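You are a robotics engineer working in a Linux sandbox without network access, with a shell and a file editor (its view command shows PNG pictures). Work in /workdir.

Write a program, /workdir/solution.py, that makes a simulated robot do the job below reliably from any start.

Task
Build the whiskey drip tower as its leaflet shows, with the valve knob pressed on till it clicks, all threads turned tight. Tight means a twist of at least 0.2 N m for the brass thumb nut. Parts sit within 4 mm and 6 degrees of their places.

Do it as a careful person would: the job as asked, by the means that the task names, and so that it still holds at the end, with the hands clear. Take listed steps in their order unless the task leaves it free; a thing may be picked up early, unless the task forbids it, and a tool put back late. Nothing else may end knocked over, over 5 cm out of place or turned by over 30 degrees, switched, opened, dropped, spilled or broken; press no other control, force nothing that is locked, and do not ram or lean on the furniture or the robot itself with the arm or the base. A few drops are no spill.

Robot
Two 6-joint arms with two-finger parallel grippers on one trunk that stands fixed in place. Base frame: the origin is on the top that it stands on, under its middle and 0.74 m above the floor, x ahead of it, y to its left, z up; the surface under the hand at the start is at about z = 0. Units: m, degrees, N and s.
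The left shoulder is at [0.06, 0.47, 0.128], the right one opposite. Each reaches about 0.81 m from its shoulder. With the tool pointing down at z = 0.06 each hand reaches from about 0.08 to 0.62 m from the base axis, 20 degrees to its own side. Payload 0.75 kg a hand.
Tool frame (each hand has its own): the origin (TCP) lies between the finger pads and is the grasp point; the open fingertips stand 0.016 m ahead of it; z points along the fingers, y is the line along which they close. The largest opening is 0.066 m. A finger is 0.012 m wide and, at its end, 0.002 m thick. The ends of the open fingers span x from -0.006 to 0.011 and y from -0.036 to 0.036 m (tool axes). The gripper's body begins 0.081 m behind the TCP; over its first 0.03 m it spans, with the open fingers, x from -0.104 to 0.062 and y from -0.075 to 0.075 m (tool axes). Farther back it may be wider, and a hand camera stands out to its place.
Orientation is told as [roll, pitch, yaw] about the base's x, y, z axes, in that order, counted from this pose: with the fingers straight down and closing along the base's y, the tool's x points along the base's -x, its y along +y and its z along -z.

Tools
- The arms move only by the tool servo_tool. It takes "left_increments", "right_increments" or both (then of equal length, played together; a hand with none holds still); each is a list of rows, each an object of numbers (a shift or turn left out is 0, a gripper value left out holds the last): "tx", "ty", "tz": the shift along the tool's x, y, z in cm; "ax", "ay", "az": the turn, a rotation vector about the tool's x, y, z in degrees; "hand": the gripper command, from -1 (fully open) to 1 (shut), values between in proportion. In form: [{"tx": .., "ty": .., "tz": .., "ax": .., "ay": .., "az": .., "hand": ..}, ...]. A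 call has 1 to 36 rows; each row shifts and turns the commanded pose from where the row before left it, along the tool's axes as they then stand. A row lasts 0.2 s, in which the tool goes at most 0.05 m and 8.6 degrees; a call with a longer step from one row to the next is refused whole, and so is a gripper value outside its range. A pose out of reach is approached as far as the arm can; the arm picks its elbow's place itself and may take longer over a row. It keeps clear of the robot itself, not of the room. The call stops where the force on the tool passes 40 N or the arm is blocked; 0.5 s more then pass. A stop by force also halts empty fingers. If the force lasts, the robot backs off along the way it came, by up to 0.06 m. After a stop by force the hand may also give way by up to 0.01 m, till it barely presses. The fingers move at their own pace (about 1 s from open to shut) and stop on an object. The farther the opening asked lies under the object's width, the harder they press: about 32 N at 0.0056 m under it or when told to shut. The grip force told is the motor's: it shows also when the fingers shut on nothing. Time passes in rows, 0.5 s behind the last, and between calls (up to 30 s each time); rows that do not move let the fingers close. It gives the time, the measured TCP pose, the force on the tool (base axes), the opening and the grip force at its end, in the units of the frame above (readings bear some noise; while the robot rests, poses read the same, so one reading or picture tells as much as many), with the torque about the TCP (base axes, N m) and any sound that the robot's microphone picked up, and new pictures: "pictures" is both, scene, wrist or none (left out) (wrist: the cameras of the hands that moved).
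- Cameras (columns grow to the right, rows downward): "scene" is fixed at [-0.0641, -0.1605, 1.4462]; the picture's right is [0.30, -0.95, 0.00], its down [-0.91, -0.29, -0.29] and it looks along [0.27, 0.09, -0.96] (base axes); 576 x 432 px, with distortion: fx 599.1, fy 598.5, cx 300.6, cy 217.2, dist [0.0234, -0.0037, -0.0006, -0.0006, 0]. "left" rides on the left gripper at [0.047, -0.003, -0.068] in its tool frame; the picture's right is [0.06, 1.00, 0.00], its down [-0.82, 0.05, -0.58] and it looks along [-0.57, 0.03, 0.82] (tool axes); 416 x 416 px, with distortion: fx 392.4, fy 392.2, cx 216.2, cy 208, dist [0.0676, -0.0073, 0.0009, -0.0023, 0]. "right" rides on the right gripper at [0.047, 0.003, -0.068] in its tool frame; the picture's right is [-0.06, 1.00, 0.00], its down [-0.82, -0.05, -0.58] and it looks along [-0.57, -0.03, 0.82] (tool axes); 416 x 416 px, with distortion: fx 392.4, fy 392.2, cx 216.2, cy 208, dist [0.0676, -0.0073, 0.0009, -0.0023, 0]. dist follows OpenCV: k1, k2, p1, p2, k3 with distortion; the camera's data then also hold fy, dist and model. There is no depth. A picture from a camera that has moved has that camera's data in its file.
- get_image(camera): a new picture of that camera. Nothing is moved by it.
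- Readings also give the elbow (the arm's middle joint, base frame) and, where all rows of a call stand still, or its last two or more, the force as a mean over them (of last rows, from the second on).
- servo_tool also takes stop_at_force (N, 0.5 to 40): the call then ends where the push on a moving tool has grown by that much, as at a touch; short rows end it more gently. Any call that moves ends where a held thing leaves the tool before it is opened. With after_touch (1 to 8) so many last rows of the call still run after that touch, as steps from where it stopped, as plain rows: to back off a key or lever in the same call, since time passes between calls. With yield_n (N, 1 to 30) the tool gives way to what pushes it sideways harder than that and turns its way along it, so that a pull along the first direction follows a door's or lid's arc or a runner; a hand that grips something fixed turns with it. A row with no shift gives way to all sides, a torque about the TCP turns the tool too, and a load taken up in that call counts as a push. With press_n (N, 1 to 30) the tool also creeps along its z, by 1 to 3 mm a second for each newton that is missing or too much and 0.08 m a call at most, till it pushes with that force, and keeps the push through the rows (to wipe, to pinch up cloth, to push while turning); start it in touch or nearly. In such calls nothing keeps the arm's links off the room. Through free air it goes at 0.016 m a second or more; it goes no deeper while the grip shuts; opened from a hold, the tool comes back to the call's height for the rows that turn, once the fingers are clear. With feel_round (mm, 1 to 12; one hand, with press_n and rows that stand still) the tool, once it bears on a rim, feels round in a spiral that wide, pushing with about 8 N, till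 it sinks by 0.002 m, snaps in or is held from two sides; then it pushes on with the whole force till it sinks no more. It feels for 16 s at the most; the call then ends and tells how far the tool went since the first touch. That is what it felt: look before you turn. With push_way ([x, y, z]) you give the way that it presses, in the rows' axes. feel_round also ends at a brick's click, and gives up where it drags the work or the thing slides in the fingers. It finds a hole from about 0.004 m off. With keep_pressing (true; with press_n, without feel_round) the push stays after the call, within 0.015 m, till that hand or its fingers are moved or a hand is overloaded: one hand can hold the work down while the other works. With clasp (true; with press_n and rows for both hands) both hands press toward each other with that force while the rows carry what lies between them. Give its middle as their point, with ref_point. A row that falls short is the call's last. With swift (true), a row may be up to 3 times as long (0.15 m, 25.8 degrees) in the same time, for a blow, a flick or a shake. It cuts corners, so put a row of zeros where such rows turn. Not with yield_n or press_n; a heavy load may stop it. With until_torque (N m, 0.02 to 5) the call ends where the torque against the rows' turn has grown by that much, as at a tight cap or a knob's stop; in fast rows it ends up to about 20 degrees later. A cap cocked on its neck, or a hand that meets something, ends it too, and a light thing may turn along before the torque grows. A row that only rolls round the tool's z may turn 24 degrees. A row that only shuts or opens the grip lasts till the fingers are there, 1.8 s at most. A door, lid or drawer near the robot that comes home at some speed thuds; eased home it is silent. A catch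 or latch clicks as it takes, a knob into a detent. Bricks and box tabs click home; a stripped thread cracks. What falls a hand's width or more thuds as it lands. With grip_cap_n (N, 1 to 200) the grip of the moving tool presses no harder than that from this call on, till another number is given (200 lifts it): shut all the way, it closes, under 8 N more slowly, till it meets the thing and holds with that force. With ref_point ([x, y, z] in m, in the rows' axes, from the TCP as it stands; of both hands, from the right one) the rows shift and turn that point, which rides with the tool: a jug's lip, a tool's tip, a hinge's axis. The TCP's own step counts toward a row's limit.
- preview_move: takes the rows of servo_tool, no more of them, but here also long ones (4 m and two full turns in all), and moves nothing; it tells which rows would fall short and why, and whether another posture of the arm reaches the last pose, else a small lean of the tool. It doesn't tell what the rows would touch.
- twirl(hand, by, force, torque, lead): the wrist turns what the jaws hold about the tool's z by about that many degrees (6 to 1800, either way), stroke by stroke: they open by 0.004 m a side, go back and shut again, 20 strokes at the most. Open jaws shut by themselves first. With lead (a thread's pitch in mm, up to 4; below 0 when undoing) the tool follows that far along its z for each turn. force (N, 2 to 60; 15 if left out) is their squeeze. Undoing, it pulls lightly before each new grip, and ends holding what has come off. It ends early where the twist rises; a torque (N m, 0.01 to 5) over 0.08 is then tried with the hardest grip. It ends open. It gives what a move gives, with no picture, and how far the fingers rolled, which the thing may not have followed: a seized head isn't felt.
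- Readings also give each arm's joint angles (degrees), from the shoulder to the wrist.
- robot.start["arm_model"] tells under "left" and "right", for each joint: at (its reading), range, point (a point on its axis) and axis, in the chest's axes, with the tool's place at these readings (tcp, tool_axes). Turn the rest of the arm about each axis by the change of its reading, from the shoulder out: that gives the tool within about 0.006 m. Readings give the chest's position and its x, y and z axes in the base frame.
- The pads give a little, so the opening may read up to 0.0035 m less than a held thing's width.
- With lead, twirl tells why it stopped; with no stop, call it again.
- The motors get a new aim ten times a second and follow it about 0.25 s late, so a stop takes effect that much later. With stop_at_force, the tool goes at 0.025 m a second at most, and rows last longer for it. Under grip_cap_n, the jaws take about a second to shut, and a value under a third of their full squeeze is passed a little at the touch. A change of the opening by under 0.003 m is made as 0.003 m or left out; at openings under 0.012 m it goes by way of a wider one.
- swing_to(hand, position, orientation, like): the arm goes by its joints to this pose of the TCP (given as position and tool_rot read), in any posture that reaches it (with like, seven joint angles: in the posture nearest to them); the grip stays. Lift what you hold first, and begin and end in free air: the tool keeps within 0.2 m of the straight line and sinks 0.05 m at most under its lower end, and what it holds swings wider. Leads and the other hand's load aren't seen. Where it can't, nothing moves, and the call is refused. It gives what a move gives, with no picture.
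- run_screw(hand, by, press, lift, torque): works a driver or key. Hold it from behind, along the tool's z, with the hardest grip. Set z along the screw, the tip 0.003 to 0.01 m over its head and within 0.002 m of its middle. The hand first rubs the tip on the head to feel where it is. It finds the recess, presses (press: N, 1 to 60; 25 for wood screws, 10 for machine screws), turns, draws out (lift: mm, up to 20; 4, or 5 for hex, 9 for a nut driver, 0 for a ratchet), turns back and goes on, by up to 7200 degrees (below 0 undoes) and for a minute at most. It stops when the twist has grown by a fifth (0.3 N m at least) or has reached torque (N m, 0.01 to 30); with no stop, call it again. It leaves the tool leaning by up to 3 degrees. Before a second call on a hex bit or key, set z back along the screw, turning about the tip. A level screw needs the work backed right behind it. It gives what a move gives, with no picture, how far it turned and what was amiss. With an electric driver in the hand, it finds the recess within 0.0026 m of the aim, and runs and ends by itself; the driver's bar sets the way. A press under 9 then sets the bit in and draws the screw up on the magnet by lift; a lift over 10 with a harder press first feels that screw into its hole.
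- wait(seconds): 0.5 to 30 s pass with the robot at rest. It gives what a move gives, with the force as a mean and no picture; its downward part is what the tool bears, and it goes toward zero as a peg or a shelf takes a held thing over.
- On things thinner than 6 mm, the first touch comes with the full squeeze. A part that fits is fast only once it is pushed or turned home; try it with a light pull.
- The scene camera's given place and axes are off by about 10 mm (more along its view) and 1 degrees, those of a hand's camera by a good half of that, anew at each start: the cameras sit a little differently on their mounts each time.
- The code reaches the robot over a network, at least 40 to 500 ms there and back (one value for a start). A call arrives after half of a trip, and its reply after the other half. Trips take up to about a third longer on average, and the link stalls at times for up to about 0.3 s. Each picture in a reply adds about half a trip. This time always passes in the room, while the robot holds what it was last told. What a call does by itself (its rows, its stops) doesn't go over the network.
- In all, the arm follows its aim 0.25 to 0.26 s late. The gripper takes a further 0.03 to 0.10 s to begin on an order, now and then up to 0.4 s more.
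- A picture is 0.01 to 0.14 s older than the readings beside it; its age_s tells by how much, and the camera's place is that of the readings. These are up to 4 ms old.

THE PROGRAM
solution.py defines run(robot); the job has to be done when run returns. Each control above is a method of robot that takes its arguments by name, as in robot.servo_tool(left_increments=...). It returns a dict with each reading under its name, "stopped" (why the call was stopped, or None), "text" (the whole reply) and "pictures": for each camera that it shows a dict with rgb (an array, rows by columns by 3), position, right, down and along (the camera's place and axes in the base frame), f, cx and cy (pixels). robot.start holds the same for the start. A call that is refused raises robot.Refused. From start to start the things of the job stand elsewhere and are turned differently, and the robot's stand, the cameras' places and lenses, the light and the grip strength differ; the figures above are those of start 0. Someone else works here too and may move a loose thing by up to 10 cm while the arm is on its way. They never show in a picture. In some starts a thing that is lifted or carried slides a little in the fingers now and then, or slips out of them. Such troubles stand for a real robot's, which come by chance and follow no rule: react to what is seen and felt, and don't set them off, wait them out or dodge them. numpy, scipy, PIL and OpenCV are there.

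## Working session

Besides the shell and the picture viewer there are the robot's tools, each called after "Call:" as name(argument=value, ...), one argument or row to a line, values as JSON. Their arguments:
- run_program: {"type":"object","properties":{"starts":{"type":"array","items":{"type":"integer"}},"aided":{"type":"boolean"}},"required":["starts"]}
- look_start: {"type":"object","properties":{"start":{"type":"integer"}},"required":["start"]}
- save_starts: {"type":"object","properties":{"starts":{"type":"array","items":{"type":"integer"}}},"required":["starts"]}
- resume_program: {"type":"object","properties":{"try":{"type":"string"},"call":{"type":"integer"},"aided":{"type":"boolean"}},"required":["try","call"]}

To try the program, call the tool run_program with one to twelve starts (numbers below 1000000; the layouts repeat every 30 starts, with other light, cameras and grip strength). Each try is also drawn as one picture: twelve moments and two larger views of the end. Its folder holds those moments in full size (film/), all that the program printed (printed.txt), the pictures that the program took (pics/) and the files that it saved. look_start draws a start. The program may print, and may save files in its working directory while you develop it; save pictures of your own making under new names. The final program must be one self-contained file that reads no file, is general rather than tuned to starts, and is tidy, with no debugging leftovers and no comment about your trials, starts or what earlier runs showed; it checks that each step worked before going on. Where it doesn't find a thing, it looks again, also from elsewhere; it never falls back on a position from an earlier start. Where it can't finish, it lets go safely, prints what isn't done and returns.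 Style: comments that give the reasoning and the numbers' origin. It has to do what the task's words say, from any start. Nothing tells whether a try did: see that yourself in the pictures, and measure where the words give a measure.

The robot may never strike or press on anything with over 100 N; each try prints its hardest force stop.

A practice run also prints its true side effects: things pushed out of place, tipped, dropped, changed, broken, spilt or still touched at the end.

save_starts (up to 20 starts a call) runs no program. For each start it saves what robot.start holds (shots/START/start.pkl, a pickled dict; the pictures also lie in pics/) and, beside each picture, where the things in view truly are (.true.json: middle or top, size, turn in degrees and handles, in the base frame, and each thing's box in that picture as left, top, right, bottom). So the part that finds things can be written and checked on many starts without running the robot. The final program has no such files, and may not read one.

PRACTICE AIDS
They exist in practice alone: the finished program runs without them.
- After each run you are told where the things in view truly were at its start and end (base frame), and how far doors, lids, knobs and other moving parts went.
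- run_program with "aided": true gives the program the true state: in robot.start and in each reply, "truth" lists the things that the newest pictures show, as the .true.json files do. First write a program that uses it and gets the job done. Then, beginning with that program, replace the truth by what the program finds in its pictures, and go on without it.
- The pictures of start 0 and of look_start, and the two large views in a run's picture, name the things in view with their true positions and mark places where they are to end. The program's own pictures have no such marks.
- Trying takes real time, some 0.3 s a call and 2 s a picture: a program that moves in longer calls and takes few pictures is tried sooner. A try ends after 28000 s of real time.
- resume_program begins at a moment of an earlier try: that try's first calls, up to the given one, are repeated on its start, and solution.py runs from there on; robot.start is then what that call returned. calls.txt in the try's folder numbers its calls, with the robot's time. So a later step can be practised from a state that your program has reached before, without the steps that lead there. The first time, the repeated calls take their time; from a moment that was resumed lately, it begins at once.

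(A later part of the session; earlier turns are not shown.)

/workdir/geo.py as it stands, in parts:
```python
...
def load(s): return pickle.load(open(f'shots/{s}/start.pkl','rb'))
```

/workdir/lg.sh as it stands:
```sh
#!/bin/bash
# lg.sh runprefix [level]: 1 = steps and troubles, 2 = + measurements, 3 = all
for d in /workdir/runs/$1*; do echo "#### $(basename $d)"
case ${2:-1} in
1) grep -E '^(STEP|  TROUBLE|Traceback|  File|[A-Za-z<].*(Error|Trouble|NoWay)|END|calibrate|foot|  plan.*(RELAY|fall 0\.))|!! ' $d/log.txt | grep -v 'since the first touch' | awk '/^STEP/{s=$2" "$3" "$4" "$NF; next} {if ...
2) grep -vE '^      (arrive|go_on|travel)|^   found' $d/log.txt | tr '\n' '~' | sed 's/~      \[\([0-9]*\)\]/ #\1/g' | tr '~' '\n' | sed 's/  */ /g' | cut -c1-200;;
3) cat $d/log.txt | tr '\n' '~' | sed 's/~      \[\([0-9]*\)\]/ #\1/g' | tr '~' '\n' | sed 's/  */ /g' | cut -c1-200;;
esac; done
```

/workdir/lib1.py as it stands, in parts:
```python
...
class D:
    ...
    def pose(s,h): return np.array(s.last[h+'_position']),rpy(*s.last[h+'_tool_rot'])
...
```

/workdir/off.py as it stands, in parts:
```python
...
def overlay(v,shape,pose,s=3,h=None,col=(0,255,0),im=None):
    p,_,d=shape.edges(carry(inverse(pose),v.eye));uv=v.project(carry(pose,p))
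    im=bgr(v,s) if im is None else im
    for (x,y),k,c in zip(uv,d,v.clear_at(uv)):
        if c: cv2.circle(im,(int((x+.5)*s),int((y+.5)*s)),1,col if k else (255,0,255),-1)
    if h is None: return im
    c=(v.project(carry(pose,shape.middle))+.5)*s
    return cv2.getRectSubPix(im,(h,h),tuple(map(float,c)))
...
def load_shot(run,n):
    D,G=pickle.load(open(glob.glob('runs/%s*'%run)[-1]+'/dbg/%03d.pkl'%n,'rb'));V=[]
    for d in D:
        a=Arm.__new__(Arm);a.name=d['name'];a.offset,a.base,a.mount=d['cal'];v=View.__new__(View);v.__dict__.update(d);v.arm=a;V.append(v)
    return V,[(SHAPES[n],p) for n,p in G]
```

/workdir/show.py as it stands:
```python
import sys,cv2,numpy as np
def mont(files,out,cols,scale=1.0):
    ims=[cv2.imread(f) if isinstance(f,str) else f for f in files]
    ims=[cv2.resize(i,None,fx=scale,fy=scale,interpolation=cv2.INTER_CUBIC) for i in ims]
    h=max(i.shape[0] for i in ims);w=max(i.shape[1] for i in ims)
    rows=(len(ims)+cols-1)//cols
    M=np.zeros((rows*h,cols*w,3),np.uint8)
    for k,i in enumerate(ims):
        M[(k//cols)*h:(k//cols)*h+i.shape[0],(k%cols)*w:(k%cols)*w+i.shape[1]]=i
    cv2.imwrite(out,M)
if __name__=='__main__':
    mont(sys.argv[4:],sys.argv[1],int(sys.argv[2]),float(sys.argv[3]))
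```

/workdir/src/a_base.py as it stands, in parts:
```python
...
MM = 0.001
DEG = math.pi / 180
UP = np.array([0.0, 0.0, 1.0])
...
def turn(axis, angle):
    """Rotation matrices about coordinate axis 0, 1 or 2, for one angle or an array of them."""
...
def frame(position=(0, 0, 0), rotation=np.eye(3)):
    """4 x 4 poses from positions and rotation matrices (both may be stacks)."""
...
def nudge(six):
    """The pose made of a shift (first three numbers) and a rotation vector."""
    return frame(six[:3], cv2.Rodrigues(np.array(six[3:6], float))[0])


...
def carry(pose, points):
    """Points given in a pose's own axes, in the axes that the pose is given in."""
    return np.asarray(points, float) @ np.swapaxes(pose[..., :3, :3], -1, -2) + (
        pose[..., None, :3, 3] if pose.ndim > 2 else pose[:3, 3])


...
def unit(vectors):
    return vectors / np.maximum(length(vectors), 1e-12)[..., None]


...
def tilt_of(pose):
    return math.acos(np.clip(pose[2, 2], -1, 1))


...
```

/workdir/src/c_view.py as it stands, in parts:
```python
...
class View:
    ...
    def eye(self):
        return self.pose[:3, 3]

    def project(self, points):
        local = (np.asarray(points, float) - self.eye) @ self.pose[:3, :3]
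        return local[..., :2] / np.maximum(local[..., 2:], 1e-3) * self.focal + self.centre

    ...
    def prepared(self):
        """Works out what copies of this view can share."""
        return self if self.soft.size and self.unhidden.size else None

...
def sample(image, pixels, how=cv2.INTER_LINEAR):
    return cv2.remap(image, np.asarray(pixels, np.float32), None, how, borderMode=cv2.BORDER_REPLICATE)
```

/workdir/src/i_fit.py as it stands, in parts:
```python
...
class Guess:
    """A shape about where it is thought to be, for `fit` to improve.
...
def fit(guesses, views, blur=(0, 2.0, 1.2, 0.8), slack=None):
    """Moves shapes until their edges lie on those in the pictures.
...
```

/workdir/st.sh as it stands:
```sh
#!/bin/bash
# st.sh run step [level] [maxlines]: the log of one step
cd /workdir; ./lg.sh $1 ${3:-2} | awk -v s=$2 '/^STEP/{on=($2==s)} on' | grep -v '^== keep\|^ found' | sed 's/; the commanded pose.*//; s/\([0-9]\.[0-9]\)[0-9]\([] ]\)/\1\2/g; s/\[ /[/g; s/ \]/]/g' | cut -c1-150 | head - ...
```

View /workdir/v/a.png

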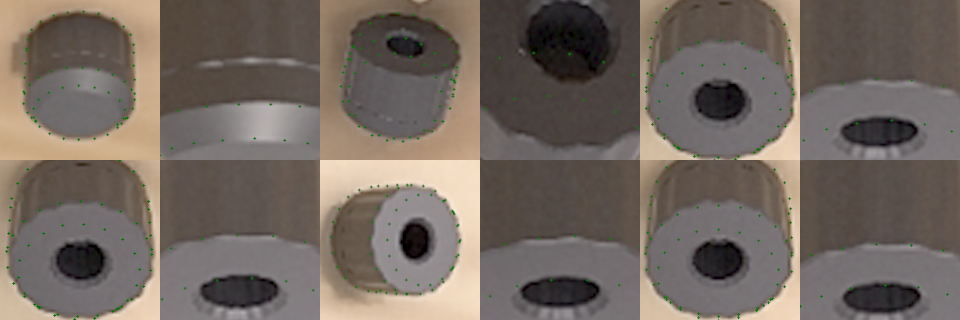

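```bash
cd /workdir; cat src/c_view.py | sed -n 1,121p; cat > t31.py <<'E'
from off import *
R=pickle.load(open('/tmp/R.pkl','rb'))
for f in R['black valve knob']:
    run=f.split('/')[1];n=int(f.split('/')[-1][:3]);V,G=load_shot(run,n);sh,p=G[0]
    fl=p@frame(2*sh.middle,turn(0,math.pi))
    a,b=[fit([Guess(sh,q,2*MM,5*DEG)],V)[0] for q in(p,fl)]
    o=[]
    for v in V:
        v=v.prepared();rays=turn(2,np.arange(12)*30*DEG)[:,:,0]
        ends=[z for z,s in((0,-1),(.017,1)) if s*a.pose[:3,2]@unit(v.eye-a.pose[:3,3])>.3]
        for z in ends:
            c=[np.median(sample(v.soft,v.project(carry(a.pose,r*rays+z*UP))[None])[0].mean(-1)) for r in(.002,.007)];o.append((z,round(float(c[0]-c[1]),2)))
    print(run,n,len(V),'%.2f %.2f'%(a.score,b.score),a.pose[:3,3]/MM,'%.0f'%(tilt_of(a.pose)/DEG),carry(b.pose,(0,0,.017))/MM,'%.0f'%(tilt_of(b.pose)/DEG),o)
E
python3 t31.py
```

```text
# ---------------------------------------------------------------- pictures

def told_camera(picture):
    axes = np.array([picture["right"], picture["down"], picture["along"]], float).T
    left, _, right = np.linalg.svd(axes)
    return frame(picture["position"], left @ right)


# The corners of a finger (tool axes; y counts from its pad).
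FINGER_CORNERS = np.array([(side * x, y, z) for side in (-1, 1) for x, y, z in (
    (6, 0, 17), (6, 3, 17), (12, 0, 0), (12, 9, 0), (17, 3, -20), (17, 19, -20), (24, 6, -45), (24, 27, -45))]) * MM


EDGE_FLOOR = 0.05   # change of log colour over a pixel; grain and wood texture stay about at this
MAP_RIM = 40        # empty pixels around an edge map, so that a shifted outline never runs off it


class View:
    """A picture of a hand's camera with the lens's distortion taken out, and where it was taken."""

    def __init__(self, picture, arm, joints):
        self.focal = np.array([picture["f"], picture.get("fy", picture["f"])])
        self.centre = np.array([picture["cx"], picture["cy"]])
        lens = np.array([[self.focal[0], 0, self.centre[0]], [0, self.focal[1], self.centre[1]], [0, 0, 1]])
        self.size = np.array(picture["rgb"].shape[1::-1])
        maps = cv2.initUndistortRectifyMap(lens, np.array(picture.get("dist", np.zeros(5)), float), None,
                                           lens, tuple(self.size), cv2.CV_32FC1)
        self.rgb = cv2.remap(np.asarray(picture["rgb"], np.uint8), *maps, cv2.INTER_CUBIC,
                             borderMode=cv2.BORDER_REPLICATE)
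        self.arm, self.joints, self.opening = arm, joints, arm.width
        self.place()

    def place(self):
        self.tool = self.arm.tool_at(self.joints)
        self.pose = self.tool @ self.arm.mount

    @property
    def eye(self):
        return self.pose[:3, 3]

    def project(self, points):
        local = (np.asarray(points, float) - self.eye) @ self.pose[:3, :3]
        return local[..., :2] / np.maximum(local[..., 2:], 1e-3) * self.focal + self.centre

    def bearings(self, pixels):
        """Directions through pixels, in the camera's axes."""
        flat = (np.asarray(pixels, float) - self.centre) / self.focal
        return np.concatenate([flat, np.ones(flat.shape[:-1] + (1,))], -1)

    def on_level(self, pixels, height):
        rays = self.bearings(pixels) @ self.pose[:3, :3].T
        return self.eye + rays * (height - self.eye[2]) / np.minimum(rays[..., 2:], -1e-3)

    def soft(self):
        """Log colours, in which an edge is as strong in shade as in light."""
        return cv2.GaussianBlur(np.log(self.rgb.astype(np.float32) + 20), (0, 0), 0.7)

    def wood(self):
        """The colour of the table, which fills the redder part of any picture."""
        colours = self.soft[::6, ::6].reshape(-1, 3)
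        redness = colours[:, 0] - colours[:, 2]
        return np.median(colours[redness > np.percentile(redness, 90) - 0.2], 0)

    def unhidden(self):
        """Where the hand's own fingers are not in the picture."""
        mask = np.ones(self.size[::-1], np.uint8)
        mask[:4] = mask[-4:] = mask[:, :4] = mask[:, -4:] = 0
        for side in (1, -1):
            corners = (FINGER_CORNERS + (0, self.opening / 2, 0)) * (1, side, 1)
            pixels = self.project(carry(self.pose @ inverse(self.arm.mount), corners))
            outline = cv2.convexHull(np.round(np.clip(pixels, -4000, 4000)).astype(np.int32))
            cv2.polylines(cv2.fillConvexPoly(mask, outline, 0), [outline], True, 0, 15)
        return mask > 0

    def edge_maps(self):
        """Half-size maps, one for each of eight directions, of how well a line that way lies on an edge.

        Edges across the direction count against it, so that speckle and print come out near nothing.
        """
        slopes = np.stack([cv2.Sobel(self.soft, cv2.CV_32F, i, 1 - i, scale=1 / 8) for i in (1, 0)])
        dx, dy = np.take_along_axis(slopes, np.square(slopes).sum(0).argmax(-1)[None, ..., None], -1)[..., 0]
        thin = cv2.Canny((dx * 1e4).astype(np.int16), (dy * 1e4).astype(np.int16), 100, 100, L2gradient=True) > 0
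        size = np.hypot(dx, dy)
        strength = np.clip(size / (0.6 * EDGE_FLOOR) - 0.4, 0, 1) * (thin & self.unhidden) / (size ** 2 + 1e-9)
        cosine, sine = (cv2.GaussianBlur(5 * strength * part, (0, 0), 2)[::2, ::2]
                        for part in (dy * dy - dx * dx, -2 * dx * dy))
        angle = np.arange(8)[:, None, None] * math.pi / 4
        maps = np.clip(cosine * np.cos(angle) + sine * np.sin(angle), -0.5, 1)
        return np.pad((100 * maps).astype(np.int8), ((0, 0), (MAP_RIM, MAP_RIM), (MAP_RIM, MAP_RIM)))

    def prepared(self):
        """Works out what copies of this view can share."""
        return self if self.soft.size and self.unhidden.size else None

    def clear_at(self, pixels):
        column, row = np.moveaxis(np.clip(np.round(pixels), 0, self.size - 1).astype(int), -1, 0)
        return self.unhidden[row, column]

    def shows(self, points):
        """Which points are in the picture. The camera lies between the pads, so they hide nothing else that does."""
        pixels = self.project(points)
        framed = ((pixels > 4) & (pixels < self.size - 5)).all(-1) & ((points - self.eye) @ self.pose[:3, 2] > 0.03)
        gripped = abs((points - self.tool[:3, 3]) @ self.tool[:3, 1]) < self.opening / 2 + 1.5 * MM
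        return framed & (self.clear_at(pixels) | gripped)

    def from_above(self, centre, height, half, pitch):
        """The level plane at `height` as seen from straight above: columns along x, rows along y."""
        line = np.arange(-half, half, pitch)
        x, y = np.meshgrid(centre[0] + line, centre[1] + line)
        pixels = self.project(np.stack([x, y, np.full_like(x, height)], -1))
        return sample(self.rgb, pixels, cv2.INTER_CUBIC), self.clear_at(pixels)


def sample(image, pixels, how=cv2.INTER_LINEAR):
    return cv2.remap(image, np.asarray(pixels, np.float32), None, how, borderMode=cv2.BORDER_REPLICATE)
039_start6 17 1 0.74 0.72 [ 668.74 -252.22    0.64] 4 [ 668.23 -252.39   -0.82] 179 [(0.017, 0.01)]
039_start6 18 2 0.69 0.63 [ 668.84 -251.95    0.67] 2 [ 669.24 -251.69   -2.07] 179 [(0.017, 0.01), (0.017, 0.0)]
040_start62 191 1 0.63 0.55 [ 547.15 -441.08    2.71] 10 [ 546.86 -440.42    1.21] 169 [(0.017, 0.06)]
040_start62 192 2 0.57 0.50 [ 547.71 -440.92    3.35] 15 [ 546.91 -440.55    2.03] 166 [(0.017, 0.07), (0.017, 0.02)]
040_start62 204 1 0.57 0.73 [ 279.44 -190.54   11.74] 2 [ 279.45 -190.58    9.81] 179 [(0.017, -0.77)]
040_start62 205 1 0.70 0.85 [ 278.74 -190.47   12.31] 2 [ 277.93 -190.44   10.26] 179 [(0.017, -0.87)]
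040_start62 206 2 0.68 0.79 [ 279.34 -190.55   11.13] 1 [ 279.01 -190.58    8.63] 179 [(0.017, -0.99), (0.017, 0.01)]
040_start62 217 1 0.47 0.58 [ 277.75 -188.94   12.55] 9 [ 280.25 -189.67    9.73] 177 [(0.017, -0.03)]
040_start62 218 1 0.70 0.84 [ 280.64 -189.97   12.68] 2 [ 279.84 -189.93   10.68] 178 [(0.017, -0.82)]
040_start62 219 2 0.68 0.80 [ 281.42 -190.09   11.39] 1 [ 281.16 -190.11    8.71] 179 [(0.017, -0.99), (0.017, -0.0)]
040_start62 230 1 0.38 0.59 [ 277.69 -189.08   12.04] 7 [ 279.09 -189.5     9.85] 177 [(0.017, -0.05)]
040_start62 231 1 0.72 0.85 [ 280.82 -189.67   11.39] 3 [ 281.04 -190.88    9.81] 177 [(0.017, -1.22)]
040_start62 232 2 0.70 0.81 [ 280.37 -189.85   11.79] 1 [ 280.5  -189.93    8.88] 180 [(0.017, -1.43), (0.017, 0.02)]
040_start62 243 1 0.45 0.46 [ 278.04 -189.06   11.58] 5 [ 278.42 -189.25   10.01] 179 [(0.017, -0.13)]
040_start62 244 1 0.70 0.83 [ 278.74 -190.41   12.08] 2 [ 277.92 -190.41   10.04] 178 [(0.017, -0.87)]
040_start62 245 2 0.69 0.78 [ 279.67 -189.94   10.41] 4 [ 279.27 -189.89    8.66] 179 [(0.017, -0.71), (0.017, 0.03)]
040_start62 256 1 0.47 0.56 [ 277.78 -190.55   12.07] 7 [ 279.95 -191.37    9.45] 179 [(0.017, -0.03)]
```

```bash
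cd /workdir; grep "found black" runs/040*/log.txt runs/03[5-9]*/log.txt | cut -c6-120; cat > t31.py <<'E'
from off import *
V,G=load_shot('040_start62',192);sh,p=G[0];ims=[]
fl=p@frame(2*sh.middle,turn(0,math.pi))
for q in (p,fl):
  best=max((fit([Guess(sh,frame(carry(q,sh.middle))@nudge(np.r_[0,0,0,rx,ry,0])@frame(-carry(q,sh.middle))@q,3*MM,8*DEG)],V,(0,4,2,1.2,.8))[0] for rx in(-.3,0,.3) for ry in (-.3,0,.3)),key=lambda g:g.score)
  print(best.score,carry(best.pose,sh.middle)/MM,tilt_of(best.pose)/DEG)
  ims+=[overlay(V[0],sh,best.pose,5,330),overlay(V[1],sh,best.pose,2,330)]
cv2.imwrite('v/a.png',np.clip(255*(np.hstack(ims)/255.)**.55,0,255).astype(np.uint8))
E
python3 t31.py
```

```text
040_start60/log.txt:   found black valve knob [ 451.92 -275.92    8.31] tilt 6 score 0.76
040_start61/log.txt:   found black valve knob [ 204.2  -428.64    8.75] tilt 8 score 0.73
040_start62/log.txt:   found black valve knob [ 547.16 -441.2     1.14] tilt 7 score 0.57
040_start62/log.txt:   found black valve knob [ 281.26 -189.98   10.32] tilt 7 score 0.69
040_start63/log.txt:   found black valve knob [ 292.22 -363.86    7.86] tilt 8 score 0.67
040_start64/log.txt:   found black valve knob [ 206.87 -364.04    0.94] tilt 3 score 0.75
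040_start65/log.txt:   found black valve knob [ 651.51 -385.77    0.58] tilt 12 score 0.59
040_start67/log.txt:   found black valve knob [480.71 -36.3    0.72] tilt 3 score 0.70
040_start68/log.txt:   found black valve knob [509.2    7.94   0.55] tilt 3 score 0.69
040_start69/log.txt:   found black valve knob [ 292.77 -268.29    7.69] tilt 3 score 0.65
040_start70/log.txt:   found black valve knob [ 470.07 -462.5     5.72] tilt 5 score 0.55
040_start73/log.txt:   found black valve knob [ 603.85 -246.26    0.51] tilt 8 score 0.73
040_start77/log.txt:   found black valve knob [ 498.12 -183.18    8.23] tilt 7 score 0.71
0.577968484248451 [ 545.7  -440.75   11.24] 12.086713579180039
0.5939174747680055 [ 545.68 -440.01    9.04] 156.35743996762986
```

View /workdir/v/a.png

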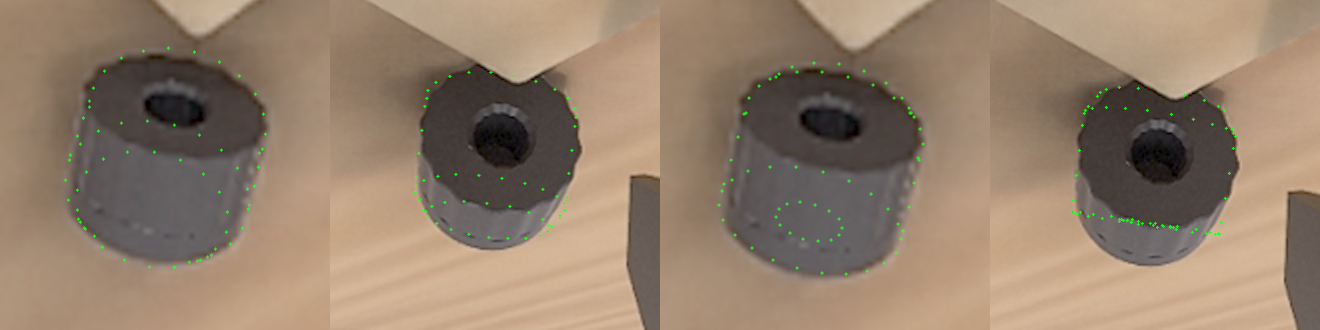

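```bash
cd /workdir; cat > t31.py <<'E'
from off import *
R=pickle.load(open('/tmp/R.pkl','rb'))
WAYS=[np.eye(3),turn(0,math.pi)]+list(turn(2,np.arange(12)*30*DEG)@turn(1,math.pi/2))
for k in('black valve knob','brass thumb nut'):
  for f in R[k]:
    run=f.split('/')[1];n=int(f.split('/')[-1][:3]);V,G=load_shot(run,n);sh,p=G[0];t=time.time()
    g=[fit([Guess(sh,frame(carry(p,sh.middle),w)@frame(-sh.middle),2*MM,8*DEG)],V)[0] for w in WAYS]
    l=max(g[2:],key=lambda g:g.score)
    print(k[-4:],run,n,len(V),'up %.2f down %.2f side %.2f'%(g[0].score,g[1].score,l.score),'tilt %.0f z %.1f'%(tilt_of(l.pose)/DEG,carry(l.pose,sh.middle)[2]/MM),'%.1fs'%(time.time()-t))
E
python3 t31.py
```

```text
knob 039_start6 17 1 up 0.75 down 0.72 side 0.70 tilt 95 z 7.8 0.1s
knob 039_start6 18 2 up 0.69 down 0.63 side 0.55 tilt 90 z 8.9 0.1s
knob 040_start62 191 1 up 0.71 down 0.57 side 0.87 tilt 89 z 10.5 0.1s
knob 040_start62 192 2 up 0.56 down 0.49 side 0.86 tilt 89 z 11.4 0.1s
knob 040_start62 204 1 up 0.57 down 0.74 side 0.48 tilt 84 z 21.2 0.1s
knob 040_start62 205 1 up 0.70 down 0.85 side 0.67 tilt 88 z 19.2 0.1s
knob 040_start62 206 2 up 0.68 down 0.79 side 0.54 tilt 89 z 15.5 0.1s
knob 040_start62 217 1 up 0.41 down 0.61 side 0.37 tilt 83 z 20.1 0.0s
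knob 040_start62 218 1 up 0.70 down 0.85 side 0.66 tilt 87 z 19.7 0.1s
knob 040_start62 219 2 up 0.69 down 0.80 side 0.54 tilt 85 z 18.2 0.1s
knob 040_start62 230 1 up 0.39 down 0.58 side 0.41 tilt 89 z 19.1 0.0s
knob 040_start62 231 1 up 0.71 down 0.85 side 0.71 tilt 89 z 18.5 0.1s
knob 040_start62 232 2 up 0.70 down 0.80 side 0.51 tilt 86 z 18.9 0.1s
knob 040_start62 243 1 up 0.40 down 0.50 side 0.43 tilt 95 z 19.1 0.0s
knob 040_start62 244 1 up 0.70 down 0.83 side 0.68 tilt 88 z 19.1 0.1s
knob 040_start62 245 2 up 0.69 down 0.77 side 0.47 tilt 82 z 17.5 0.1s
knob 040_start62 256 1 up 0.39 down 0.60 side 0.42 tilt 82 z 19.8 0.0s
 nut 032_start6 12 1 up 0.77 down 0.51 side 0.56 tilt 87 z 15.4 0.1s
 nut 032_start6 13 2 up 0.73 down 0.48 side 0.50 tilt 89 z 14.8 0.1s
 nut 040_start61 94 1 up 0.76 down 0.47 side 0.57 tilt 81 z 11.4 0.1s
 nut 040_start61 95 2 up 0.77 down 0.47 side 0.47 tilt 85 z 8.6 0.1s
 nut 040_start62 87 1 up 0.78 down 0.50 side 0.55 tilt 80 z 10.2 0.1s
 nut 040_start62 88 2 up 0.77 down 0.50 side 0.43 tilt 85 z 7.1 0.1s
 nut 040_start62 120 1 up 0.78 down 0.48 side 0.54 tilt 80 z 10.2 0.1s
 nut 040_start62 121 2 up 0.80 down 0.51 side 0.46 tilt 87 z 5.7 0.1s
 nut 040_start62 147 1 up 0.79 down 0.51 side 0.57 tilt 81 z 18.2 0.1s
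 nut 040_start62 148 2 up 0.78 down 0.53 side 0.50 tilt 85 z 16.8 0.1s
 nut 040_start65 83 1 up 0.80 down 0.51 side 0.39 tilt 93 z 7.1 0.1s
 nut 040_start65 84 2 up 0.81 down 0.46 side 0.47 tilt 78 z 8.7 0.1s
 nut 040_start67 74 1 up 0.82 down 0.51 side 0.48 tilt 87 z 9.6 0.1s
 nut 040_start67 75 2 up 0.83 down 0.52 side 0.52 tilt 82 z 7.0 0.1s
 nut 040_start67 103 1 up 0.81 down 0.50 side 0.60 tilt 78 z 17.5 0.1s
 nut 040_start67 104 2 up 0.82 down 0.42 side 0.46 tilt 89 z 13.3 0.1s
 nut 040_start67 129 1 up 0.79 down 0.50 side 0.49 tilt 90 z 6.5 0.1s
 nut 040_start67 130 2 up 0.81 down 0.42 side 0.42 tilt 86 z 8.2 0.1s
 nut 040_start68 129 1 up 0.79 down 0.49 side 0.47 tilt 91 z 8.6 0.1s
 nut 040_start68 130 2 up 0.84 down 0.53 side 0.42 tilt 89 z 8.1 0.1s
 nut 040_start68 156 1 up 0.80 down 0.50 side 0.52 tilt 79 z 17.7 0.1s
 nut 040_start68 157 2 up 0.81 down 0.43 side 0.45 tilt 78 z 17.1 0.1s
 nut 040_start68 184 1 up 0.36 down 0.29 side 0.45 tilt 90 z 14.7 0.1s
 nut 040_start68 185 1 up 0.78 down 0.54 side 0.50 tilt 101 z 12.6 0.1s
 nut 040_start68 186 2 up 0.77 down 0.48 side 0.46 tilt 79 z 15.5 0.1s
 nut 040_start73 91 1 up 0.78 down 0.50 side 0.55 tilt 84 z 7.4 0.1s
 nut 040_start73 92 2 up 0.81 down 0.55 side 0.55 tilt 91 z 10.0 0.1s
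```

```bash
cd /workdir; for f in runs/040*/log.txt; do echo -n "$(echo $f | cut -c15-16): "; sed '/^foot/q' $f | grep found | sed 's/ *found //; s/\[ */[/' | awk '{t=$(NF-2); s=$NF; if(t>9||s<0.56) printf "%s; ", $0}' | sed 's/\.[0-9]* / /g; s/  */ /g' ; echo; grep '^foot' $f | cut -c1-200 | sed 's/array//g'; done
```

```text
60: catch flask [231 -375 7.04] tilt 13 score 0.59; clear spice jar [165 -242 -0.44] tilt 0 score 0.55; brass thumb nut [510 495 0.38] tilt 6 score 0.53; brass thumb nut [53 169 4.01] tilt 19 score 0.57; 
foot [405.13  10.72  -0.03] -86.53202541912408 trays [(([ 391.27, -272.38]), 0), (([394.21, 288.94]), -90)] parts 26
61: brass thumb nut [119 222 0.83] tilt 11 score 0.60; catch flask [191 -179 8.46] tilt 1 score 0.54; clear spice jar [391 -256 8.02] tilt 0 score 0.52; valve rod in its holder [426 -320 6.89] tilt 0 score 0.51; amber whiskey tank [126 -32 -0.92] tilt 0 score 0.50; 
foot [361.7  -60.39  -0.02] 88.24219809460865 trays [(([ 325.92, -320.9 ]), 0), (([338.62, 239.83]), -90)] parts 26
62: drip spreader [219 -383 4.74] tilt 11 score 0.70; tank lid [436 -444 3.76] tilt 11 score 0.68; stem filter [545 -362 3.95] tilt 14 score 0.62; valve rod in its holder [489 -277 7.22] tilt 0 score 0.50; 
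foot [366.51 -11.78  -0.07] -94.53759094652122 trays [(([ 389.5, -276.3]), -1), (([396.76, 284.54]), -91)] parts 26
63: spice basket [548 -344 5.22] tilt 15 score 0.59; short copper spacer [277 271 7.47] tilt 0 score 0.55; valve rod in its holder [489 -274 7.42] tilt 0 score 0.55; short copper spacer [277 171 8.05] tilt 0 score 0.55; amber whiskey tank [402 -224 10 ] tilt 0 score 0.51; 
foot [371.44   5.91  -0.08] -90.31668652847277 trays [(([ 390.11, -274.42]), 0), (([392.95, 286.44]), -90)] parts 26
64: spice basket [557 -294 3.43] tilt 12 score 0.59; amber whiskey tank [73 -183 -0.47] tilt 1 score 0.55; catch flask [300 -211 8.55] tilt 0 score 0.52; brass thumb nut [635 272 -1.03] tilt 1 score 0.48; ring stand [703 -435 23.32] tilt 57 score 0.46; 
foot [338.69   4.93  -0.09] -79.96709870825421 trays [(([ 385.33, -268.74]), 0), (([347.5 , 332.28]), -86)] parts 26
65: brass thumb nut [351 479 0.64] tilt 11 score 0.69; black valve knob [651 -385 0.58] tilt 12 score 0.59; amber whiskey tank [566 -352 -1.01] tilt 1 score 0.52; 
foot [375.61   6.39  -0.05] -105.77480603755482 trays [(([ 390.84, -272.02]), 0), (([393.51, 288.54]), -90)] parts 26
67: valve rod in its holder [487 -268 7 ] tilt 0 score 0.55; amber whiskey tank [222 -10 -0.23] tilt 0 score 0.54; 
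foot [361.37  11.6   -0.07] -87.16889542632399 trays [(([ 387.42, -269.4 ]), 0), (([336.95, 284.58]), -94)] parts 26
68: clear spice jar [389 -170 9.34] tilt 0 score 0.55; catch flask [370 -329 8 ] tilt 0 score 0.52; brass thumb nut [128 317 0.82] tilt 13 score 0.66; ring stand [506 329 25.29] tilt 70 score 0.42; 
foot [375.    16.91  -0.09] -76.53995865746914 trays [(([ 389.24, -270.51]), 0), (([387.72, 290.58]), -90)] parts 26
69: tank lid [450 -432 4.82] tilt 13 score 0.66; catch flask [240 -352 8.37] tilt 0 score 0.55; valve rod in its holder [489 -273 6.37] tilt 1 score 0.54; amber whiskey tank [274 -207 7.61] tilt 0 score 0.54; 
foot [224.5    0.81  -0.06] 1.9280703217090183 trays [(([ 388.43, -272.99]), 0), (([391.32, 287.92]), -90)] parts 26
70: drip spreader [221 -349 3.91] tilt 10 score 0.71; black valve knob [470 -462 5.72] tilt 5 score 0.55; 
foot [379.18  17.54  -0.07] -92.31405991963797 trays [(([ 393.27, -270.46]), 0), (([393.81, 290.52]), -90)] parts 26
73: tank lid [547 -311 4.67] tilt 15 score 0.64; spice basket [248 -433 3.79] tilt 16 score 0.58; amber whiskey tank [598 -443 -1.08] tilt 0 score 0.53; valve rod in its holder [490 -275 6.81] tilt 0 score 0.51; catch flask [412 -342 8.62] tilt 1 score 0.48; 
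foot [245.93  -1.3   -0.07] 78.60980023896354 trays [(([ 390.61, -274.93]), 0), (([395.01, 286.03]), -90)] parts 26
77: clear spice jar [491 -262 7.66] tilt 0 score 0.53; catch flask [665 -325 0.54] tilt 1 score 0.51; valve rod in its holder [496 -322 7.45] tilt 0 score 0.51; 
foot [435.26 -50.33  -0.12] -92.3100695941108 trays [(([ 395.82, -322.32]), 0), (([381.17, 223.15]), -89)] parts 26
```

```bash
cd /workdir; ./st.sh 040_start69 4 3 70 | sed -n '/measure/,$p' | cut -c1-130| head -48; echo; ./st.sh 040_start73 12 3 70 | sed -n '/measure/,$p' | cut -c1-130 | head -36
```

```text
 measure: load-entry [0.2 0.0 12.4] tilt [0.0 -0.3] seat moved [0.0 -0.7 0.1] scores 0.8 0.7 [-7, 80, 160] yaw 0.0 #24
 arrive [1.1 -0.0 -0.0]
 arrive [0.5 1.2 0.1]
 arrive [-0.1 -0.2 0.5]
 go_on [0.3 -0.3 0.1] F [-0.6 -6. 1.2]
 go_on [0.0 0.3 -3.3] F [-2.4 1. 6.9]
 go_on [0.2 0.0 -17.7] F [-5.3 2.8 19.3]
 press [0.2 -0.1 -0.2] F [-3. 10. 8.5]
 in hand [0.1 -0.0 -0.5] [0.1 -0.0 0.6] score 0.6 0.6 0 #25
 go_on [-0.0 -0.0 -14.6] F [-7.9 8.7 25.3]
 press [0.3 -0.0 -0.3] F [-2.7 11.6 10.6]
 in hand [0.3 0.0 -0.5] [-0. 0. 0.2] score 0.6 0.6 0 #26
 go_on [-0.0 -0.0 -14.5] F [-7.1 8.1 26.3]
 press [0.2 -0.1 0.0] F [-3.7 10.6 11.]
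 in hand [0.2 0.0 -0.5] [0.2 0. 0.1] score 0.7 0.7 0 #27
 go_on [-0.0 -0.0 -14.5] F [-8.1 9. 27.5]
 press [0.1 -0.3 -0.3] F [-3.1 13.1 13.1]
 in hand [0.3 0.0 -0.5] [0.0 -0.0 0.1] score 0.6 0.6 0 #28
 go_on [-0.0 -0.0 -14.6] F [-7.6 10.3 28.8]
 press [0.0 -0.0 -0.0] F [-4.1 13.7 13.6]
 in hand [0.2 0.0 -0.3] [0.1 -0.0 0.2] score 0.7 0.7 0 #29
 press [0.2 -0.7 0.2] F [-2.8 13.5 7.3]
 press [0.1 -0. 0.] F [-3.4 10.6 9.9]
 lowered to 122.9
 in hand [0.1 0.0 -0.5] [0.0 0. -0.0] score 0.7 0.7 0 #30
 arrive [1.5 3.3 -4.3]
 arrive [-1.4 -0.3 -1.0]
 arrive [-1.2 -0.5 0.7]
 measure: load-entry [1.5 0.6 12.1] tilt [1.3 0.1] seat moved [0.0 -1.0 -0.3] scores 0.8 0.7 [-17, 79, 160] yaw 0.2 #31
 arrive [1.6 0.5 -0.4]
 arrive [-0.2 -0.5 -0.5]
 go_on [0.7 0.3 -0.8] F [0.3 0. 1.7]
 go_on [1.0 0.2 -4.1] F [-2.5 0.4 7.8]
 go_on [1.0 0. -18.7] F [-4.9 3.1 20.9]
 press [0.1 -0.0 -0.0] F [-1.4 6.8 8.3]
 in hand [-0.2 -0.1 -0.] [0.3 -0.0 0.5] score 0.7 0.7 0 #32
 go_on [-0.2 -0.1 -14.8] F [-5.8 3.7 24.3]
 press [0.1 -0.1 -0.2] F [-2.1 9.5 9.1]
 in hand [0.2 0.0 -0.4] [0.0 -0.0 0.2] score 0.6 0.6 0 #33
 go_on [-0.2 0.2 -14.5] F [-7.6 6.7 26.]
 press [0.0 -0.0 -0.0] F [-2.4 10.5 11.9]
 in hand [0.1 -0.0 -0.4] [0.2 -0.0 0.1] score 0.7 0.7 0 #34
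 go_on [-0.0 0.0 -14.6] F [-7.6 8.6 29.2]
 press [0.0 -0.2 -0.2] F [-3.1 11.6 12.5]
 in hand [0.3 0.0 -0.4] [0.0 -0.0 0.1] score 0.7 0.7 0 #35
 go_on [-0.0 -0.3 -14.4] F [-8.4 9.7 30.1]
 press [0.1 -0.0 -0.2] F [-5. 14.2 13.6]
 in hand [0.3 -0.0 -0.6] [0.2 -0.0 0.0] score 0.7 0.7 0 #36

 measure: load-entry [0.4 -0.0 11.5] tilt [-0.0 -0.1] seat moved [-1.4 -0.5 -0.2] scores 0.8 0.6 [105, 39, 120] yaw -0.0 #80
 arrive [0.3 -0.0 -0.3]
 go_on [-0.7 -0.6 -0.0] F [4.4 -6.5 1.8]
 go_on [-0.7 -0.8 -4.0] F [4.2 -7. 3.]
 press [-0.0 0.0 -0.1] F [4.1 -6. 5.1]
 press [-0.1 0.2 -0.0] F [4.3 -5.2 7.8]
 lowered to 7.3
 in hand [-0.1 -0.0 0.6] [-0.2 0.1 -0.0] score 0.8 0.8 0 #81
 arrive [-1.3 1.3 1.3]
 arrive [0.2 0.3 0.9]
 measure: load-entry [-0.3 -0.3 11.8] tilt [-0.4 1.0] seat moved [-1.2 -0.4 -0.4] scores 0.8 0.6 [101, 39, 120] yaw -0.2 #82
 arrive [0.0 0.3 -0.2]
 go_on [-0.7 -0.0 -0.2] F [4.3 -7.3 1.9]
 go_on [-0.6 -0.6 -4.2] F [3.9 -7.5 3.7]
 press [-0.0 0.0 -0.0] F [5. -6.7 4.9]
 press [-0.1 0.2 -0.1] F [4.8 -4.9 6.8]
 lowered to 7.2
 inspect [0.2 0.4 4.9] tilt 4.4 score 0.8 #83
 inspect [-1.4 -0.9 -0.0] tilt 0.4 score 0.4 #84
 TROUBLE the walnut tower deck is not on its seat
STEP 12 walnut tower deck t=1448
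 tower [-0.7 -0.4 0.] yaw -0.6 704
 inspect [-0.3 1.0 4.5] tilt 4.4 score 0.7 #85
 plan left lean 44 w 29.4 cost 0.1 fall 0 from [244.9 -1.5 226.9] 
 refit [0.0 -0.7 0.2] z 227.2 tilt 4.3 score 0.8 0.8 #86
 refit [0.2 0.6 0.0] z 227.3 tilt 4.5 score 0.8 0.8 #87
 arrive [1.9 1.3 1.8]
 arrive [-1.1 -0.2 -0.6]
 arrive [-0.7 -0.7 -0.1]
 arrive [-0.2 0.3 0.0]
 go_on [0.5 0.1 1.8] F [-2.1 3.7 -0.8]
 gripped 29.0 32.6 [0.0 -1.0 -1.3]
 in hand [-0.2 0.1 0.1] [0.2 0.2 0.6] score 0.8 0.8 0 #88
 arrive [-1.2 0.5 -1.9]
 measure: load-entry [1.0 -0.7 14.5] tilt [0.2 0.5] seat moved [0.1 -0.1 -0.0] scores 0.8 0.6 [-119, 39, 120] yaw 0.3 #89
 arrive [-0.0 0.9 1.3]
```

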